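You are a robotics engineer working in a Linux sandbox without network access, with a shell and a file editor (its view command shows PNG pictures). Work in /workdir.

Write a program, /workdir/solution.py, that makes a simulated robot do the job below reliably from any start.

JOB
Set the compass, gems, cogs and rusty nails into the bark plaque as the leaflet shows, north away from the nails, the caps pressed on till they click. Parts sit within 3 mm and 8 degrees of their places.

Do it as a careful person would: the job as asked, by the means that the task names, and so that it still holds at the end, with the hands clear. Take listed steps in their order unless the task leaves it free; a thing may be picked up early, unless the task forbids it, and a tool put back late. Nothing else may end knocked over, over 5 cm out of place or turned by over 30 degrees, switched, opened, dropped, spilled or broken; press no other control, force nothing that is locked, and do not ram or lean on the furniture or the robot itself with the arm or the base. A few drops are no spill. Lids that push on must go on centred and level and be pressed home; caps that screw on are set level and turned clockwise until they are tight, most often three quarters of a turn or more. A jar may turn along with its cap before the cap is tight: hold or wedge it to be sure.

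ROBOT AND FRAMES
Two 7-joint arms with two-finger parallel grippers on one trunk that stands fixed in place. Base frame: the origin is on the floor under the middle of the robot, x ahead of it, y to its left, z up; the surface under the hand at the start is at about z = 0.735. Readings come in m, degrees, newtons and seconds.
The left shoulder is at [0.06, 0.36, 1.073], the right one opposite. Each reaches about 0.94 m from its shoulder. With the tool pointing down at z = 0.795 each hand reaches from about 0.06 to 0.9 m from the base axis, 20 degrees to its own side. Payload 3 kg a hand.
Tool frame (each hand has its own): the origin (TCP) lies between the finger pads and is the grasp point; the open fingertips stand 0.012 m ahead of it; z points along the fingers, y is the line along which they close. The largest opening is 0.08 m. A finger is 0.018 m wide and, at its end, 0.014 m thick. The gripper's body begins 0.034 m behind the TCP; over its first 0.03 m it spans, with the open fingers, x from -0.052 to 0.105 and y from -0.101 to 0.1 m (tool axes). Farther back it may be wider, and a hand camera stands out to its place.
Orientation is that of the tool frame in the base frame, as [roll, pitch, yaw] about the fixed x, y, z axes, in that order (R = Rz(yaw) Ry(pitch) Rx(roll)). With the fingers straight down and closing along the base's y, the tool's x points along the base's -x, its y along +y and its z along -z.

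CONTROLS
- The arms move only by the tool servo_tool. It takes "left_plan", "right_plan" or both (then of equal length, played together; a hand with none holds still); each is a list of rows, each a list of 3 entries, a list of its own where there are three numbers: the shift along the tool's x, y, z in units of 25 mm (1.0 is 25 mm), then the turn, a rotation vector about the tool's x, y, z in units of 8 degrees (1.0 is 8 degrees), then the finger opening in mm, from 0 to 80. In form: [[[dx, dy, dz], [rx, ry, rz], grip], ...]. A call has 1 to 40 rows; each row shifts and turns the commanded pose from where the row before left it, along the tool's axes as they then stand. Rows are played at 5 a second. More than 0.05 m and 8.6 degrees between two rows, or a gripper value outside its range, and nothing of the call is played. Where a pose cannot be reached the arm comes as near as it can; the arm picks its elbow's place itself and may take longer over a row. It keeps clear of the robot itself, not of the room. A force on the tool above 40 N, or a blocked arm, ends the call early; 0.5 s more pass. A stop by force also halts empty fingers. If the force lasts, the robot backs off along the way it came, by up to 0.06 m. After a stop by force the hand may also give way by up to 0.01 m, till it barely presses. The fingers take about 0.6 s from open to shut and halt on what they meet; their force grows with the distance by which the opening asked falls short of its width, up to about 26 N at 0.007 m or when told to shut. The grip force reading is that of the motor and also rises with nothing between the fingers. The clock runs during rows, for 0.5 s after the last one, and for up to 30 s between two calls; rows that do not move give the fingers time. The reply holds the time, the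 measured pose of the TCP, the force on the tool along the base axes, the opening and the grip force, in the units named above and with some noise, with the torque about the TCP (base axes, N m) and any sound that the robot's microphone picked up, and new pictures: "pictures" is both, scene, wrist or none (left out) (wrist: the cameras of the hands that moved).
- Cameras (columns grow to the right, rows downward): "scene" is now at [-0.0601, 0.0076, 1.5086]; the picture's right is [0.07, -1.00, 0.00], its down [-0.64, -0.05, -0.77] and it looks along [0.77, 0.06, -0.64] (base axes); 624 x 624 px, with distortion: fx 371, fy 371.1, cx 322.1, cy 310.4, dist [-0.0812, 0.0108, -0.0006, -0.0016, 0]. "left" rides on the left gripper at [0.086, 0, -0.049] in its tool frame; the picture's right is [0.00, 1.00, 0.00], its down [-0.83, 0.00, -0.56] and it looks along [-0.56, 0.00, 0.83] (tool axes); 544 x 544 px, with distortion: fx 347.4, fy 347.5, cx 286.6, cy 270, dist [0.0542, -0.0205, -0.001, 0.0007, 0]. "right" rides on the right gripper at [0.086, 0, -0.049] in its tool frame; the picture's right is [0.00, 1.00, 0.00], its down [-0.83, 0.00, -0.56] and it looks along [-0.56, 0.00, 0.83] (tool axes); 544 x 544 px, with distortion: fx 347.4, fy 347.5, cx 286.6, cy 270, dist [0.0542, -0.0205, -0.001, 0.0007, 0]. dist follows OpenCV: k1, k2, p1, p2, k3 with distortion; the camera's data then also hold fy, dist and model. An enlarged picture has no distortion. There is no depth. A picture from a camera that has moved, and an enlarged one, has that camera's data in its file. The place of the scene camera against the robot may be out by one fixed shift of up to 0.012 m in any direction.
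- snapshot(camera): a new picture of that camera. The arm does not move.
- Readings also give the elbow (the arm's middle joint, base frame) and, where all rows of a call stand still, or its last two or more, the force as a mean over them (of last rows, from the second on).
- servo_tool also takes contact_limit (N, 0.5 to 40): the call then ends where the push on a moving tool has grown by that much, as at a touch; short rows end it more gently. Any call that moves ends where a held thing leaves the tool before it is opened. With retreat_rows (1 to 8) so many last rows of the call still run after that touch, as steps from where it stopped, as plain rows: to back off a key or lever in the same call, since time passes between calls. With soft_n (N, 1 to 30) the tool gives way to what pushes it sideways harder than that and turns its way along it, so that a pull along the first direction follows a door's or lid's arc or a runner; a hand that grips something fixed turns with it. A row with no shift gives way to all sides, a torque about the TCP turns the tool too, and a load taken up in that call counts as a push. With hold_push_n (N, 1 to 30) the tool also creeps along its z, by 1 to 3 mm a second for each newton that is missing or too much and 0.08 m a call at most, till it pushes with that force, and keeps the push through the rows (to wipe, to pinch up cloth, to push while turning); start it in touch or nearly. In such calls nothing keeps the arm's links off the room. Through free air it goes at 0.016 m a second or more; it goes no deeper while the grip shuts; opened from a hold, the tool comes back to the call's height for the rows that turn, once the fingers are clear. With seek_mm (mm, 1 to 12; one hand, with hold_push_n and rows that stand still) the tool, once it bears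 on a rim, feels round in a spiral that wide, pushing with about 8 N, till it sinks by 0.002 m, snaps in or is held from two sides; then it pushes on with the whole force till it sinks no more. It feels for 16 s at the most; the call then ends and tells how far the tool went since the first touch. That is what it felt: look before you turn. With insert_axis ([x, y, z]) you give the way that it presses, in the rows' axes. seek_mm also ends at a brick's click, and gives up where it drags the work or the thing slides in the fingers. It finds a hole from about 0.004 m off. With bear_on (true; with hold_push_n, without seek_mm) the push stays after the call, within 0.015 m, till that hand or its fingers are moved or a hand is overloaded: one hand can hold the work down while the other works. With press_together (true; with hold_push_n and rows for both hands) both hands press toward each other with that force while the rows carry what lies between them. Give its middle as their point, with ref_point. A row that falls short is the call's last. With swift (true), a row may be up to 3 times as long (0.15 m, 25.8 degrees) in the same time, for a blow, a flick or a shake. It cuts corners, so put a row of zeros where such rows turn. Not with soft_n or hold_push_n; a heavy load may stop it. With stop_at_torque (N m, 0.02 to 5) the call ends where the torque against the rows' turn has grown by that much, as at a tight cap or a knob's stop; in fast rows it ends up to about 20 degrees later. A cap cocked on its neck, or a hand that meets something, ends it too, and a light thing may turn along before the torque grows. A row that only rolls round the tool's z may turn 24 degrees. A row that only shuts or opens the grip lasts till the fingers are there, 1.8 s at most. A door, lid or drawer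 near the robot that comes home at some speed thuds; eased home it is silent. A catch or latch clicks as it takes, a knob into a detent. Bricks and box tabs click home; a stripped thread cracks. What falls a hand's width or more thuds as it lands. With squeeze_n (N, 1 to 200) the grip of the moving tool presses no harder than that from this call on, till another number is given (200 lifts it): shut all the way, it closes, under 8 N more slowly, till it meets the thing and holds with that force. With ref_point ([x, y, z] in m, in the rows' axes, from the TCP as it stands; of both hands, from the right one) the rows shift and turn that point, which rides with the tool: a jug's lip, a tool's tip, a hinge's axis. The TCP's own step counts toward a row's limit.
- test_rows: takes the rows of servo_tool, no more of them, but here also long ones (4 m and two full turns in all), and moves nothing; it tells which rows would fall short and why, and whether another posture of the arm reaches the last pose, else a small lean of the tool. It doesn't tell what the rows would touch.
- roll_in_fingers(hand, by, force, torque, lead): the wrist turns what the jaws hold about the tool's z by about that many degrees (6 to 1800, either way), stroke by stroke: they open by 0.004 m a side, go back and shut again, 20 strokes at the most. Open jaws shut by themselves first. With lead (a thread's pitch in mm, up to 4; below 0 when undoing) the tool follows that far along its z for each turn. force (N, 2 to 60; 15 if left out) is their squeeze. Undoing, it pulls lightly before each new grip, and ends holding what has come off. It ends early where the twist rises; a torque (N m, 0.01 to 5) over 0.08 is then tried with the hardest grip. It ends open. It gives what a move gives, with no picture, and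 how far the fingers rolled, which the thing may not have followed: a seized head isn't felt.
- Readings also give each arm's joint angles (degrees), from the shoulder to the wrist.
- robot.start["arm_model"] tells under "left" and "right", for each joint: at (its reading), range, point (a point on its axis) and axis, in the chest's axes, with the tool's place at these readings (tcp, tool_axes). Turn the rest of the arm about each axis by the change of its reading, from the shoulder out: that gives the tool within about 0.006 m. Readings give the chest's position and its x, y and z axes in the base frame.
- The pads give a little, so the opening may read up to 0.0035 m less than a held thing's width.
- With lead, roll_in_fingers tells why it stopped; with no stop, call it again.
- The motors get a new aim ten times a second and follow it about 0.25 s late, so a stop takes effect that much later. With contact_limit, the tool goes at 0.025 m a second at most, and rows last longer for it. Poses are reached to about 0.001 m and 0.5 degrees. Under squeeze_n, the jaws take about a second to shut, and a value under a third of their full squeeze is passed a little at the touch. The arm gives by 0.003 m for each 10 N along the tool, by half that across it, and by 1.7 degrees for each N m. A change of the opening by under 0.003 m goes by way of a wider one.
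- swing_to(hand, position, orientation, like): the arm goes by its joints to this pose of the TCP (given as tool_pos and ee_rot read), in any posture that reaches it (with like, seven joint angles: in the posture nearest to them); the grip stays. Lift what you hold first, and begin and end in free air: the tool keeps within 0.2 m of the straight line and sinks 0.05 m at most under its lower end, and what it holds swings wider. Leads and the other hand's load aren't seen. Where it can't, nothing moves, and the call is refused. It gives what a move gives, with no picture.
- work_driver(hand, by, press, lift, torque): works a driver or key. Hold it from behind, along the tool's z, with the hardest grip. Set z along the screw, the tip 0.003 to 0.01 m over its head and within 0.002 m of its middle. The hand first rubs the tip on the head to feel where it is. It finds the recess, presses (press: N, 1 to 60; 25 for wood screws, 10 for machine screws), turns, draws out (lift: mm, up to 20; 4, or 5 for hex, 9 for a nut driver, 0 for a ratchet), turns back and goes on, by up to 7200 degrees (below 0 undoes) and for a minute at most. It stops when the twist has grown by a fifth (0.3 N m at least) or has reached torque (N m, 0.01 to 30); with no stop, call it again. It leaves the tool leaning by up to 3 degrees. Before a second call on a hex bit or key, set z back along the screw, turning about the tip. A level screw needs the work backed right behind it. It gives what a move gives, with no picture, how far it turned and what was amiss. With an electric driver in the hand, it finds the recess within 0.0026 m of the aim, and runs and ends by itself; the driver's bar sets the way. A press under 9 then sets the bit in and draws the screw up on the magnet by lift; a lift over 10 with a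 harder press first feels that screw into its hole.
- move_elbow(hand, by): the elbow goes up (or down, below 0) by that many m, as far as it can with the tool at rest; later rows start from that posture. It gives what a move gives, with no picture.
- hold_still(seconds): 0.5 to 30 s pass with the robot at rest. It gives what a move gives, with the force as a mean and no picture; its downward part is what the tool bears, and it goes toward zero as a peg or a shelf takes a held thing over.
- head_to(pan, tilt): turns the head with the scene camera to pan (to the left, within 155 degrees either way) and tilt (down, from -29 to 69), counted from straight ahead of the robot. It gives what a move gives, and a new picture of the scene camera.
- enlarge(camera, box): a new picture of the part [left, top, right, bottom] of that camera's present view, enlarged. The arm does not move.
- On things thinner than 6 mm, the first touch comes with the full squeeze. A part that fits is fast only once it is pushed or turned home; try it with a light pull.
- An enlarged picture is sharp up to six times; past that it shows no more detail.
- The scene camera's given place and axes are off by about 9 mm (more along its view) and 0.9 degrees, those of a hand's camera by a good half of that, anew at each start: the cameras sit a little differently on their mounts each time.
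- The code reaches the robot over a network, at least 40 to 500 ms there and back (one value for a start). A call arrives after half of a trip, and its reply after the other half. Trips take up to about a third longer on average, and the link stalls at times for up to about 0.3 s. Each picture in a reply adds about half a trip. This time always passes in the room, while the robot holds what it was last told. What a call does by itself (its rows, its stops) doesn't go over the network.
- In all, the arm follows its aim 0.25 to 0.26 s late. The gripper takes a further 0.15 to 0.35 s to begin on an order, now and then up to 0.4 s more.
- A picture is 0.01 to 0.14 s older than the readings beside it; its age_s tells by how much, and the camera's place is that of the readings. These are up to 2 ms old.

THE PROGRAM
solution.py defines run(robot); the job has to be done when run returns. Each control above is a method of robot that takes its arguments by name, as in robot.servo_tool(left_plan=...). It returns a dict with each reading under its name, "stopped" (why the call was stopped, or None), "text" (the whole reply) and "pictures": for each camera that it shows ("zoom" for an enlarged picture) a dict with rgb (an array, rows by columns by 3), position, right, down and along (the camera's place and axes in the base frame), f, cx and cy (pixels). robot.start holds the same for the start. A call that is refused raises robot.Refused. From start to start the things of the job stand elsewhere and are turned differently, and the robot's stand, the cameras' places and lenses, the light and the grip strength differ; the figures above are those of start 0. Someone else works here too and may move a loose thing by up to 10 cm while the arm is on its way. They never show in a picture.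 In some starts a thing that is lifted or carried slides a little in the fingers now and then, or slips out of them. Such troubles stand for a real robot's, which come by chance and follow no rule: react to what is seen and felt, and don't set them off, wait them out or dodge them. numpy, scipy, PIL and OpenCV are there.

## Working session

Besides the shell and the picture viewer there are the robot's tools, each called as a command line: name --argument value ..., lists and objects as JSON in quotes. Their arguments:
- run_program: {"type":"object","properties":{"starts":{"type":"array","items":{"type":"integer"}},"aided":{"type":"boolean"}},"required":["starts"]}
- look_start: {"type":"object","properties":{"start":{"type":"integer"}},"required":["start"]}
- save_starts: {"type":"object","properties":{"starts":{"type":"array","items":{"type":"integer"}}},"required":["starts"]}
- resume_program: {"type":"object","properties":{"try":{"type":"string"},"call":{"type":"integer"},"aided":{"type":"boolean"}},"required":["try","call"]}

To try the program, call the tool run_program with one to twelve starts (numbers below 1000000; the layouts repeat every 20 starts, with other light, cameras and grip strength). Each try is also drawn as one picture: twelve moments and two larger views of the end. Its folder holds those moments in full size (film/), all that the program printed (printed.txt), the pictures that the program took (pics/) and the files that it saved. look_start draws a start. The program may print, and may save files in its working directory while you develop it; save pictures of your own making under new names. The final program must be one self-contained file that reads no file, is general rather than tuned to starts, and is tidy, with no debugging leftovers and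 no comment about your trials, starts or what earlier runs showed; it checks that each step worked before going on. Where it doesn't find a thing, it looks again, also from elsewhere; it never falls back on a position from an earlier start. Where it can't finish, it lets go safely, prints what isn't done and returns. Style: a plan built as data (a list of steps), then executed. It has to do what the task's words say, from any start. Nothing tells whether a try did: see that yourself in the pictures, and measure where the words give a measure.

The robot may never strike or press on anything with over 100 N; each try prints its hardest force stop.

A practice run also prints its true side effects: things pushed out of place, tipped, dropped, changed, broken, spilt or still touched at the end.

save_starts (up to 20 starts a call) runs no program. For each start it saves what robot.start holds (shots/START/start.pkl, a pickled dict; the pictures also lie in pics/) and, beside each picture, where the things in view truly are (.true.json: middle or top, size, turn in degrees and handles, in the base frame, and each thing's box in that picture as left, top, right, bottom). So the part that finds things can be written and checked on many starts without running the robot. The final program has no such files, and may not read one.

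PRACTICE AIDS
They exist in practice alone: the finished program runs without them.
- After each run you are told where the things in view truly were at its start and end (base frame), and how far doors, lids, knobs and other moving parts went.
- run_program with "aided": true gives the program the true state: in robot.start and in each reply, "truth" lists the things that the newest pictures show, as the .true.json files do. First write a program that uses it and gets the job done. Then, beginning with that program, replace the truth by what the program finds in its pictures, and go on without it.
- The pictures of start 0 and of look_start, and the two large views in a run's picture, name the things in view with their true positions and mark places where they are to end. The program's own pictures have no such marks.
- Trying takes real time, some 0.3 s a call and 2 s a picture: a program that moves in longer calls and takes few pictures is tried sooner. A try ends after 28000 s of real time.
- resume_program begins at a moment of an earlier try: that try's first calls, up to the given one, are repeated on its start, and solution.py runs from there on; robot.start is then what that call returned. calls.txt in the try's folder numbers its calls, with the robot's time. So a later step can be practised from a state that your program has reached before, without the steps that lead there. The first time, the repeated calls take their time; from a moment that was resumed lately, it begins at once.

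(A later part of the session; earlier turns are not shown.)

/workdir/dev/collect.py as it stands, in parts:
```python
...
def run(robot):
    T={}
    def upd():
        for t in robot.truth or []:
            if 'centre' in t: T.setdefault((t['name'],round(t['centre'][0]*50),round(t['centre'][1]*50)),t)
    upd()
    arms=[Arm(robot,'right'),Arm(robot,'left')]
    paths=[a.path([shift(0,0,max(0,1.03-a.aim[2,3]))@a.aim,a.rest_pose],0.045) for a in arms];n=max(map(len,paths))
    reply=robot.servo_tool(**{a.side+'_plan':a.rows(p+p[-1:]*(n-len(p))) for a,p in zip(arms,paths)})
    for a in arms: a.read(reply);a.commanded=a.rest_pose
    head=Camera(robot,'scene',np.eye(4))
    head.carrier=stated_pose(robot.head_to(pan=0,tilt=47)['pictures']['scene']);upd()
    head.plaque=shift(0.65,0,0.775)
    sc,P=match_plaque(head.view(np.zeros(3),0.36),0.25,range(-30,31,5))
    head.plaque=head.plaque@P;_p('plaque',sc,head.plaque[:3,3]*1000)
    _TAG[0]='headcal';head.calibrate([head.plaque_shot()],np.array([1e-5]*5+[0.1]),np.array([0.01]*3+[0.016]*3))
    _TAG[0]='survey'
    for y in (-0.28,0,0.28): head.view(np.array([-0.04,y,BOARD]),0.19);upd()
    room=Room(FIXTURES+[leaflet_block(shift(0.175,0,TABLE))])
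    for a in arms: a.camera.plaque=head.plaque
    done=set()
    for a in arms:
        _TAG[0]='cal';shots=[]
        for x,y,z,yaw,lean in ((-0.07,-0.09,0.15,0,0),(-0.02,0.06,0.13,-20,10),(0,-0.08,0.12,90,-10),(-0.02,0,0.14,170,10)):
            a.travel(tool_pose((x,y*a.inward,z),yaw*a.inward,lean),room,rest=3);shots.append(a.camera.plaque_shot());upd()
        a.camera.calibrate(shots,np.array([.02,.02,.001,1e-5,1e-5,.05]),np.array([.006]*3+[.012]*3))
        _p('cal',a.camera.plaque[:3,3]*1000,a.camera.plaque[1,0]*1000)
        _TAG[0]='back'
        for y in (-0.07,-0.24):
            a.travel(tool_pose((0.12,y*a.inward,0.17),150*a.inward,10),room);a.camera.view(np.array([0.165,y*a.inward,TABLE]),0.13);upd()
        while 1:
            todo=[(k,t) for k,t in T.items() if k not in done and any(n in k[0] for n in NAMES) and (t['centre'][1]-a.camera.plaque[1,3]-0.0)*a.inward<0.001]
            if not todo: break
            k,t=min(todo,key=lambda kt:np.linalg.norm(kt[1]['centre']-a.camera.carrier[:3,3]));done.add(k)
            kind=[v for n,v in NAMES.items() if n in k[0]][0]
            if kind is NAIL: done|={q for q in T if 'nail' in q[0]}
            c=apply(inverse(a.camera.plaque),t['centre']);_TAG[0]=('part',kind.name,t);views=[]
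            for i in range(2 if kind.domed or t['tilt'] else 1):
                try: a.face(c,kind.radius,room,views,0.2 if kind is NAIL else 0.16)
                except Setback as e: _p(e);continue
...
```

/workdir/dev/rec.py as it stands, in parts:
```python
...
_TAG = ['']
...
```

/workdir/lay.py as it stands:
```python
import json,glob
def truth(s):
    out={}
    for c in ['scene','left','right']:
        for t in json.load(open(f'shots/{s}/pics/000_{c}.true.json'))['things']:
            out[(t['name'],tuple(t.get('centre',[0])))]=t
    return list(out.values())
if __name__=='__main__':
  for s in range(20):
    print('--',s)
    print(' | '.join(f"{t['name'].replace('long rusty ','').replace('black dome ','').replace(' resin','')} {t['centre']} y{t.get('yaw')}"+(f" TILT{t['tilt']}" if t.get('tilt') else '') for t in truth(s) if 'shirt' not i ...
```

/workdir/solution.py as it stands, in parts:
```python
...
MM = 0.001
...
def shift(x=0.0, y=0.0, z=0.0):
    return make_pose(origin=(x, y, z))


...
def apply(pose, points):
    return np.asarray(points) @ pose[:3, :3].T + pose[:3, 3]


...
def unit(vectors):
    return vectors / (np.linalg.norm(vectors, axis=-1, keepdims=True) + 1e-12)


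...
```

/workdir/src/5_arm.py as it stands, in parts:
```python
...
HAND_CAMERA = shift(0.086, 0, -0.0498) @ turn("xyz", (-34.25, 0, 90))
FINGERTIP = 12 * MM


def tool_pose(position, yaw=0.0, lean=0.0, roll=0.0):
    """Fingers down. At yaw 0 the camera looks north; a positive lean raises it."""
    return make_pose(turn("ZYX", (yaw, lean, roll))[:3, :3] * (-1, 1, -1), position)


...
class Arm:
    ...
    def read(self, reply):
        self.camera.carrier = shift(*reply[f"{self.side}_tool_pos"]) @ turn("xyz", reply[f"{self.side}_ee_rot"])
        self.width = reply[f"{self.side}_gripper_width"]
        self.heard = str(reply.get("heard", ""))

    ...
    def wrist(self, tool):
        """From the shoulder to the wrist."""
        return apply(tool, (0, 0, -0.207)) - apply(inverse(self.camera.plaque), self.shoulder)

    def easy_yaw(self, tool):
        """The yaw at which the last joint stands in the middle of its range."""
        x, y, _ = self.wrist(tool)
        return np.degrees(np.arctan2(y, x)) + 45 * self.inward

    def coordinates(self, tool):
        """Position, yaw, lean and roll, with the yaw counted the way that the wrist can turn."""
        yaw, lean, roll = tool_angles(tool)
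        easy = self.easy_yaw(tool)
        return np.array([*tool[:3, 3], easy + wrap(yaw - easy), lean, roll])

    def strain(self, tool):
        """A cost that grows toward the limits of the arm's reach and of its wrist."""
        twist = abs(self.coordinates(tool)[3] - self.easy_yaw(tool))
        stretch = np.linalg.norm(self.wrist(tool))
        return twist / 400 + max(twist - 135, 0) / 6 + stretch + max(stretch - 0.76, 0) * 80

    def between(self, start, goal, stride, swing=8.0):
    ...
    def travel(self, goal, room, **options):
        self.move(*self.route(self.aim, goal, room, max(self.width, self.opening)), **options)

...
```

```bash
cd /workdir && python3 - <<'E'
from lay import truth
import numpy as np
for s in range(20):
    T=truth(s)
    P=[t for t in T if 'plaque' in t['name']][0]['centre']
    o=[]
    for t in T:
        n=t['name']
        if any(k in n for k in ('shirt','plaque','leaflet','nail','basket','board','rack')): continue
        c=np.array(t['centre'])-[P[0],P[1],0.775]
        o.append(f"{n.replace('black dome ','').replace(' resin','').replace(' cog','').replace('brass','br')[:8]}({c[0]*1000:.0f},{c[1]*1000:.0f},{c[2]*1000:.0f})"+(f"T{t['tilt']}" if t.get('tilt') else ''))
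    print(s,P[:2],' '.join(o))
E
ls runs/009_start6 runs/009_start6/pics | head -70
```

```text
0 [0.622, 0.025] br bezel(-152,-117,-19)T37 large co(132,-288,-14) teal gem(41,-161,-13) orange g(122,-119,-13) large br(-156,54,-25)T35 medium c(-28,-119,-18) small st(-139,-244,-18) cap(-189,-49,-33) cap(-26,100,-15) cap(-78,97,-15)
1 [0.622, 0.075] br bezel(-185,-154,-34) large co(71,-331,-14) teal gem(35,-87,-13) orange g(146,-271,-13) large br(91,179,-18) medium c(-176,-225,-36) small st(0,-362,-18) cap(-134,-4,-15) cap(-136,226,-15) cap(-68,124,-15)
2 [0.622, 0.025] br bezel(-153,124,-20)T36 large co(-180,-165,-32) teal gem(-1,-327,-13) orange g(51,-336,-13) large br(135,-242,-18) medium c(70,-235,-18) small st(-129,-277,-18) cap(144,202,-15) cap(-79,287,-15) cap(72,303,-15)
3 [0.672, -0.075] br bezel(-154,-225,-20)T34 large co(56,-315,-14) teal gem(-84,-240,-13) orange g(-186,-127,-31) large br(-59,-135,-18) medium c(8,-116,-18) small st(70,-105,-18) cap(108,113,-15) cap(147,158,-15) cap(-107,293,-15)
4 [0.672, 0.075] br bezel(-85,-216,-16) large co(90,-130,-14) teal gem(-81,136,-13) orange g(-111,94,-13) large br(-183,-55,-36) medium c(120,-281,-18) small st(8,-154,-18) cap(182,-31,-32)T118 cap(32,87,-15)
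5 [0.622, 0.025] br bezel(-38,-331,-16) large co(61,-196,-14) teal gem(-141,-102,-13) orange g(133,-195,-13) large br(-142,-182,-18) medium c(65,-107,-18) small st(-115,-299,-18) cap(-111,212,-15) cap(-88,324,-15) cap(-183,150,-33)
6 [0.622, 0.025] br bezel(-20,-119,-16) large co(165,-261,-20)T42 teal gem(138,-191,-13) orange g(-31,-365,-13) large br(-99,-277,-18) medium c(-156,-4,-26)T43 small st(119,-138,-18) cap(-155,-68,-33) cap(162,94,-33)T89 cap(131,265,-15)
7 [0.672, -0.075] br bezel(137,-217,-16) large co(-21,-350,-14) teal gem(-211,185,-29)T90 orange g(-122,-279,-13) large br(103,-103,-18) medium c(-139,-127,-18) small st(50,-204,-18) cap(41,309,-15) cap(131,207,-15) cap(-109,120,-15)
8 [0.622, 0.025] br bezel(-80,-300,-16) large co(100,-263,-14) teal gem(137,-7,-13) orange g(-189,67,-31) large br(62,-108,-18) medium c(-179,-44,-36) small st(-143,-205,-18) cap(-96,99,-15) cap(-64,-93,-15) cap(50,98,-15)
9 [0.672, -0.075] br bezel(75,-197,-16) large co(-102,-291,-14) teal gem(-44,-304,-13) orange g(-117,-144,-13) large br(29,-276,-18) medium c(-21,-352,-18) small st(-149,-62,-28)T90 cap(62,314,-15) cap(-61,-84,-15) cap(-102,335,-15)
10 [0.622, -0.025] br bezel(126,143,-16) large co(113,-206,-14) teal gem(-157,-187,-31) orange g(-63,-148,-13) large br(-4,-340,-18) medium c(-164,-47,-36) small st(54,-167,-18) cap(88,81,-15) cap(-56,132,-15) cap(-13,315,-15)
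11 [0.622, 0.125] br bezel(54,-320,-16) large co(3,-220,-14) teal gem(70,-134,-13) orange g(-174,71,-31) large br(-178,-217,-36) medium c(137,-149,-18) small st(-42,-350,-18) cap(114,267,-15) cap(121,150,-15) cap(-190,219,-33)
12 [0.622, 0.025] br bezel(91,-140,-16) large co(57,-289,-14) teal gem(147,-255,-13) orange g(71,-229,-13) large br(15,-104,-18) medium c(-103,-244,-18) small st(-179,-108,-36) cap(-175,-163,-33) cap(-127,98,-15)
13 [0.622, 0.075] br bezel(2,-137,-16) large co(42,-287,-14) teal gem(-134,-237,-13) orange g(144,-68,-13) large br(4,102,-18) medium c(-113,-294,-18) small st(103,-118,-18) cap(118,278,-15) cap(145,59,-15) cap(141,153,-15)
14 [0.622, 0.075] br bezel(122,-145,-16) large co(35,-343,-14) teal gem(-17,-364,-13) orange g(0,-144,-13) large br(-123,179,-18) medium c(-104,-259,-18) small st(45,-293,-18) cap(107,247,-15) cap(-164,252,-33) cap(137,18,-15)
15 [0.672, 0.125] br bezel(-151,131,-19)T39 large co(68,-205,-14) teal gem(180,6,-29)T128 orange g(-176,-42,-31) large br(-24,-350,-18) medium c(-84,-123,-18) small st(-47,-262,-18) cap(-175,-117,-33) cap(-32,305,-15) cap(98,94,-15)
16 [0.672, -0.025] br bezel(-67,-122,-16) large co(-17,-206,-14) teal gem(-185,130,-31) orange g(128,-103,-13) large br(-24,-274,-18) medium c(31,-360,-18) small st(126,-196,-18) cap(-54,133,-15) cap(-152,180,-33)T90 cap(-181,83,-33)
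17 [0.722, 0.025] br bezel(-180,-97,-34) large co(84,-115,-14) teal gem(146,-226,-13) orange g(-207,-15,-29)T90 large br(52,-315,-18) medium c(-47,-271,-18) small st(-111,-268,-18) cap(106,210,-15) cap(-106,304,-15) cap(-33,308,-15)
18 [0.722, 0.075] br bezel(-135,-174,-16) large co(82,-180,-14) teal gem(88,92,-13) orange g(-96,-328,-13) large br(15,-316,-18) medium c(-172,-67,-36) small st(-168,-241,-36) cap(133,178,-15) cap(-50,241,-15) cap(-137,74,-15)
19 [0.622, 0.125] br bezel(-190,-140,-34) large co(-17,-175,-14) teal gem(-49,-305,-13) orange g(-42,-357,-13) large br(-144,138,-18) medium c(57,-101,-18) small st(4,-335,-18) cap(-142,194,-15) cap(-97,284,-15) cap(144,207,-15)
runs/009_start6:
calls.txt
film
film.png
log.pkl
pics
printed.txt
solution.py
trace.txt

runs/009_start6/pics:
000_left.json
000_left.png
000_right.json
000_right.png
000_scene.json
000_scene.png
002_scene.json
002_scene.png
003_zoom.json
003_zoom.png
004_zoom.json
004_zoom.png
005_zoom.json
005_zoom.png
006_zoom.json
006_zoom.png
007_zoom.json
007_zoom.png
010_zoom.json
010_zoom.png
012_zoom.json
012_zoom.png
015_zoom.json
015_zoom.png
017_zoom.json
017_zoom.png
020_zoom.json
020_zoom.png
022_zoom.json
022_zoom.png
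026_zoom.json
026_zoom.png
030_zoom.json
030_zoom.png
033_zoom.json
033_zoom.png
037_zoom.json
037_zoom.png
040_zoom.json
040_zoom.png
044_zoom.json
044_zoom.png
047_zoom.json
047_zoom.png
051_zoom.json
051_zoom.png
054_zoom.json
054_zoom.png
058_zoom.json
058_zoom.png
061_zoom.json
061_zoom.png
065_zoom.json
065_zoom.png
068_zoom.json
068_zoom.png
072_zoom.json
072_zoom.png
075_zoom.json
```

View /workdir/start0/pics/000_scene.png

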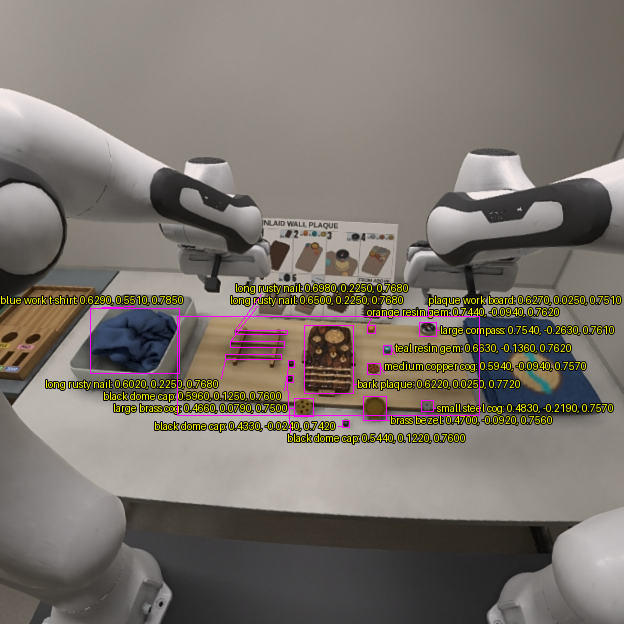

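```bash
cd /workdir && python3 - <<'E'
from lay import truth
import numpy as np,pickle
for s in range(20):
    T=truth(s)
    P=np.array([t for t in T if 'bark plaque' in t['name']][0]['centre'])
    st=pickle.load(open(f'shots/{s}/start.pkl','rb'))
    sh={k:np.add(st['arm_model'][k]['point'][0],st['chest position']) for k in ('left','right')}
    b=P+[0.072,-0.012,0]
    print(s,P[:2],st['chest position'],sh['right'].round(3),'bezel dist R %.3f L %.3f'%(np.linalg.norm((b-sh['right'])[:2]),np.linalg.norm((b-sh['left'])[:2])))
st=pickle.load(open(f'shots/0/start.pkl','rb'))
print(st['arm_model']['right'])
E
grep -n "fall short\|out of reach" runs/009_start*/trace.txt | cut -c1-400 | head
```

```text
0 [0.622 0.025] [0.0001, -0.0001, 1.0731] [ 0.06  -0.36   1.073] bezel dist R 0.736 L 0.723
1 [0.622 0.075] [-0.0, -0.0, 1.0729] [ 0.06  -0.36   1.073] bezel dist R 0.762 L 0.700
2 [0.622 0.025] [-0.0, 0.0, 1.0731] [ 0.06  -0.36   1.073] bezel dist R 0.736 L 0.723
3 [ 0.672 -0.075] [-0.0, 0.0002, 1.073] [ 0.06  -0.36   1.073] bezel dist R 0.736 L 0.817
4 [0.672 0.075] [-0.0001, -0.0, 1.073] [ 0.06  -0.36   1.073] bezel dist R 0.804 L 0.746
5 [0.622 0.025] [0.0002, -0.0001, 1.0729] [ 0.06  -0.36   1.073] bezel dist R 0.735 L 0.723
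6 [0.622 0.025] [-0.0002, 0.0002, 1.0731] [ 0.06  -0.36   1.073] bezel dist R 0.736 L 0.723
7 [ 0.672 -0.075] [-0.0, -0.0, 1.0731] [ 0.06  -0.36   1.073] bezel dist R 0.736 L 0.817
8 [0.622 0.025] [-0.0001, -0.0, 1.073] [ 0.06  -0.36   1.073] bezel dist R 0.736 L 0.723
9 [ 0.672 -0.075] [0.0001, 0.0001, 1.0731] [ 0.06  -0.36   1.073] bezel dist R 0.736 L 0.817
10 [ 0.622 -0.025] [0.0, 0.0, 1.0729] [ 0.06  -0.36   1.073] bezel dist R 0.712 L 0.748
11 [0.622 0.125] [-0.0, 0.0003, 1.0728] [ 0.06  -0.36   1.073] bezel dist R 0.791 L 0.681
12 [0.622 0.025] [-0.0001, -0.0, 1.073] [ 0.06  -0.36   1.073] bezel dist R 0.736 L 0.723
13 [0.622 0.075] [-0.0001, -0.0001, 1.073] [ 0.06  -0.36   1.073] bezel dist R 0.762 L 0.700
14 [0.622 0.075] [-0.0001, -0.0001, 1.0731] [ 0.06  -0.36   1.073] bezel dist R 0.762 L 0.700
15 [0.672 0.125] [0.0, -0.0, 1.0729] [ 0.06  -0.36   1.073] bezel dist R 0.832 L 0.727
16 [ 0.672 -0.025] [0.0001, 0.0, 1.0732] [ 0.06  -0.36   1.073] bezel dist R 0.756 L 0.791
17 [0.722 0.025] [-0.0, 0.0, 1.0732] [ 0.06  -0.36   1.073] bezel dist R 0.823 L 0.812
18 [0.722 0.075] [0.0001, -0.0, 1.0732] [ 0.06  -0.36   1.073] bezel dist R 0.847 L 0.792
19 [0.622 0.125] [0.0001, 0.0001, 1.0733] [ 0.06  -0.36   1.073] bezel dist R 0.791 L 0.680
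{'at': [12.4, -11.21, 5.09, 133.16, 1.17, 58.01, 16.78], 'range': [[-164.0, 164.0], [-99.0, 99.0], [-164.0, 164.0], [6.0, 174.0], [-164.0, 164.0], [-33.0, 179.0], [-209.0, 119.0]], 'point': [[0.06, -0.36, 0.0], [0.06, -0.36, 0.0], [0.0, -0.3732, 0.31], [0.0772, -0.3487, 0.3259], [0.4303, -0.2405, 0.1925], [0.4303, -0.2405, 0.1925], [0.5146, -0.2151, 0.0855]], 'axis': [[0.0, 0.0, 1.0], [-0.2147, 0.9767, 0.0], [-0.1898, -0.0417, 0.9809], [-0.2989, 0.9541, -0.0173], [0.812, 0.2448, -0.5298], [-0.2887, 0.9574, 0.0], [0.0, 0.0, -1.0]], 'slides': [False, False, False, False, False, False, False], 'tcp': [0.5146, -0.2151, -0.0145], 'tool_axes': [[-1.0, 0.0, 0.0], [0.0, 1.0, 0.0], [0.0, 0.0, -1.0]]}
runs/009_start15/trace.txt:4:   . 12.0 r se 7 {} [0.6367, 0.1793, 0.9062] [179.9, -8.7, 163.0] w 0.08 F [0.1, 0.1, 0.8] q [38, 71, 9, 28, -1, 85, 59] right hand out of reach, approached as far as the arm can: row 4 (row 4: the arm is stretched; short by 0.02 m and 3.0 degrees)
```

```bash
cd /workdir && python3 - <<'E'
import re
s=open('src/5_arm.py').read()
s=s.replace('''    def strain(self, tool):
        """A cost that grows toward the limits of the arm's reach and of its wrist."""
        twist = abs(self.coordinates(tool)[3] - self.easy_yaw(tool))
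        stretch = np.linalg.norm(self.wrist(tool))
        return twist / 400 + max(twist - 135, 0) / 6 + stretch + max(stretch - 0.76, 0) * 80
''','''    def slack(self, tool):
        """By how much the arm is short of being stretched out."""
        wrist = self.wrist(tool)
        along = wrist @ tool[:3, 2]
        return ARM_LENGTH - np.hypot(along, np.sqrt(wrist @ wrist - along ** 2) - WRIST_OFFSET)

    def strain(self, tool):
        """A cost that grows toward the limits of the arm's reach and of its wrist."""
        twist = abs(self.coordinates(tool)[3] - self.easy_yaw(tool))
        slack = self.slack(tool)
        return twist / 400 + max(twist - 135, 0) / 6 - slack + (max(0.035 - slack, 0) * 60) ** 2

    def drawn_in(self, tool):
        """The pose moved toward the shoulder until it is within easy reach."""
        while self.slack(tool) < 0.025:
            tool = shift(*unit(self.wrist(tool)[:2]) * -0.01) @ tool
        return tool
''')
s=s.replace('''FINGERTIP = 12 * MM
''','''FINGERTIP = 12 * MM
ARM_LENGTH, WRIST_OFFSET, HAND_LENGTH = 0.719, 0.088, 0.207
''').replace("apply(tool, (0, 0, -0.207))","apply(tool, (0, 0, -HAND_LENGTH))")
open('src/5_arm.py','w').write(s)
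s=open('dev/collect.py').read()
s=s.replace("a.travel(tool_pose((x,y*a.inward,z),yaw*a.inward,lean),room,rest=3)","a.travel(a.drawn_in(tool_pose((x,y*a.inward,z),yaw*a.inward,lean)),room,rest=3)")
s=s.replace("a.travel(tool_pose((0.12,y*a.inward,0.17),150*a.inward,10),room)","a.travel(a.drawn_in(tool_pose((0.12,y*a.inward,0.17),150*a.inward,10)),room)")
s=s.replace("""    for a in arms:
        _TAG[0]='cal';shots=[]
""","""    def prep(a):
        _TAG[0]='cal';shots=[]
""")
s=s.replace("""        while 1:
""","""    for n,a in enumerate(arms+arms[:1]):
        if n<2: prep(a)
        while 1:
""")
open('dev/collect.py','w').write(s)
E
cat src/[0-9]_*.py dev/collect.py dev/rec.py > solution.py && python3 -c "import ast;ast.parse(open('solution.py').read())"; sed -n 22,50p dev/collect.py | cut -c1-150
```

```text
    for a in arms: a.camera.plaque=head.plaque
    done=set()
    def prep(a):
        _TAG[0]='cal';shots=[]
        for x,y,z,yaw,lean in ((-0.07,-0.09,0.15,0,0),(-0.02,0.06,0.13,-20,10),(0,-0.08,0.12,90,-10),(-0.02,0,0.14,170,10)):
            a.travel(a.drawn_in(tool_pose((x,y*a.inward,z),yaw*a.inward,lean)),room,rest=3);shots.append(a.camera.plaque_shot());upd()
        a.camera.calibrate(shots,np.array([.02,.02,.001,1e-5,1e-5,.05]),np.array([.006]*3+[.012]*3))
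        _p('cal',a.camera.plaque[:3,3]*1000,a.camera.plaque[1,0]*1000)
        _TAG[0]='back'
        for y in (-0.07,-0.24):
            a.travel(a.drawn_in(tool_pose((0.12,y*a.inward,0.17),150*a.inward,10)),room);a.camera.view(np.array([0.165,y*a.inward,TABLE]),0.13);upd()
    for n,a in enumerate(arms+arms[:1]):
        if n<2: prep(a)
        while 1:
            todo=[(k,t) for k,t in T.items() if k not in done and any(n in k[0] for n in NAMES) and (t['centre'][1]-a.camera.plaque[1,3]-0.0)*a.inward
            if not todo: break
            k,t=min(todo,key=lambda kt:np.linalg.norm(kt[1]['centre']-a.camera.carrier[:3,3]));done.add(k)
            kind=[v for n,v in NAMES.items() if n in k[0]][0]
            if kind is NAIL: done|={q for q in T if 'nail' in q[0]}
            c=apply(inverse(a.camera.plaque),t['centre']);_TAG[0]=('part',kind.name,t);views=[]
            for i in range(2 if kind.domed or t['tilt'] else 1):
                try: a.face(c,kind.radius,room,views,0.2 if kind is NAIL else 0.16)
                except Setback as e: _p(e);continue
                views.append(a.camera.view(c,kind.size+0.025))
        a.park(room)
```

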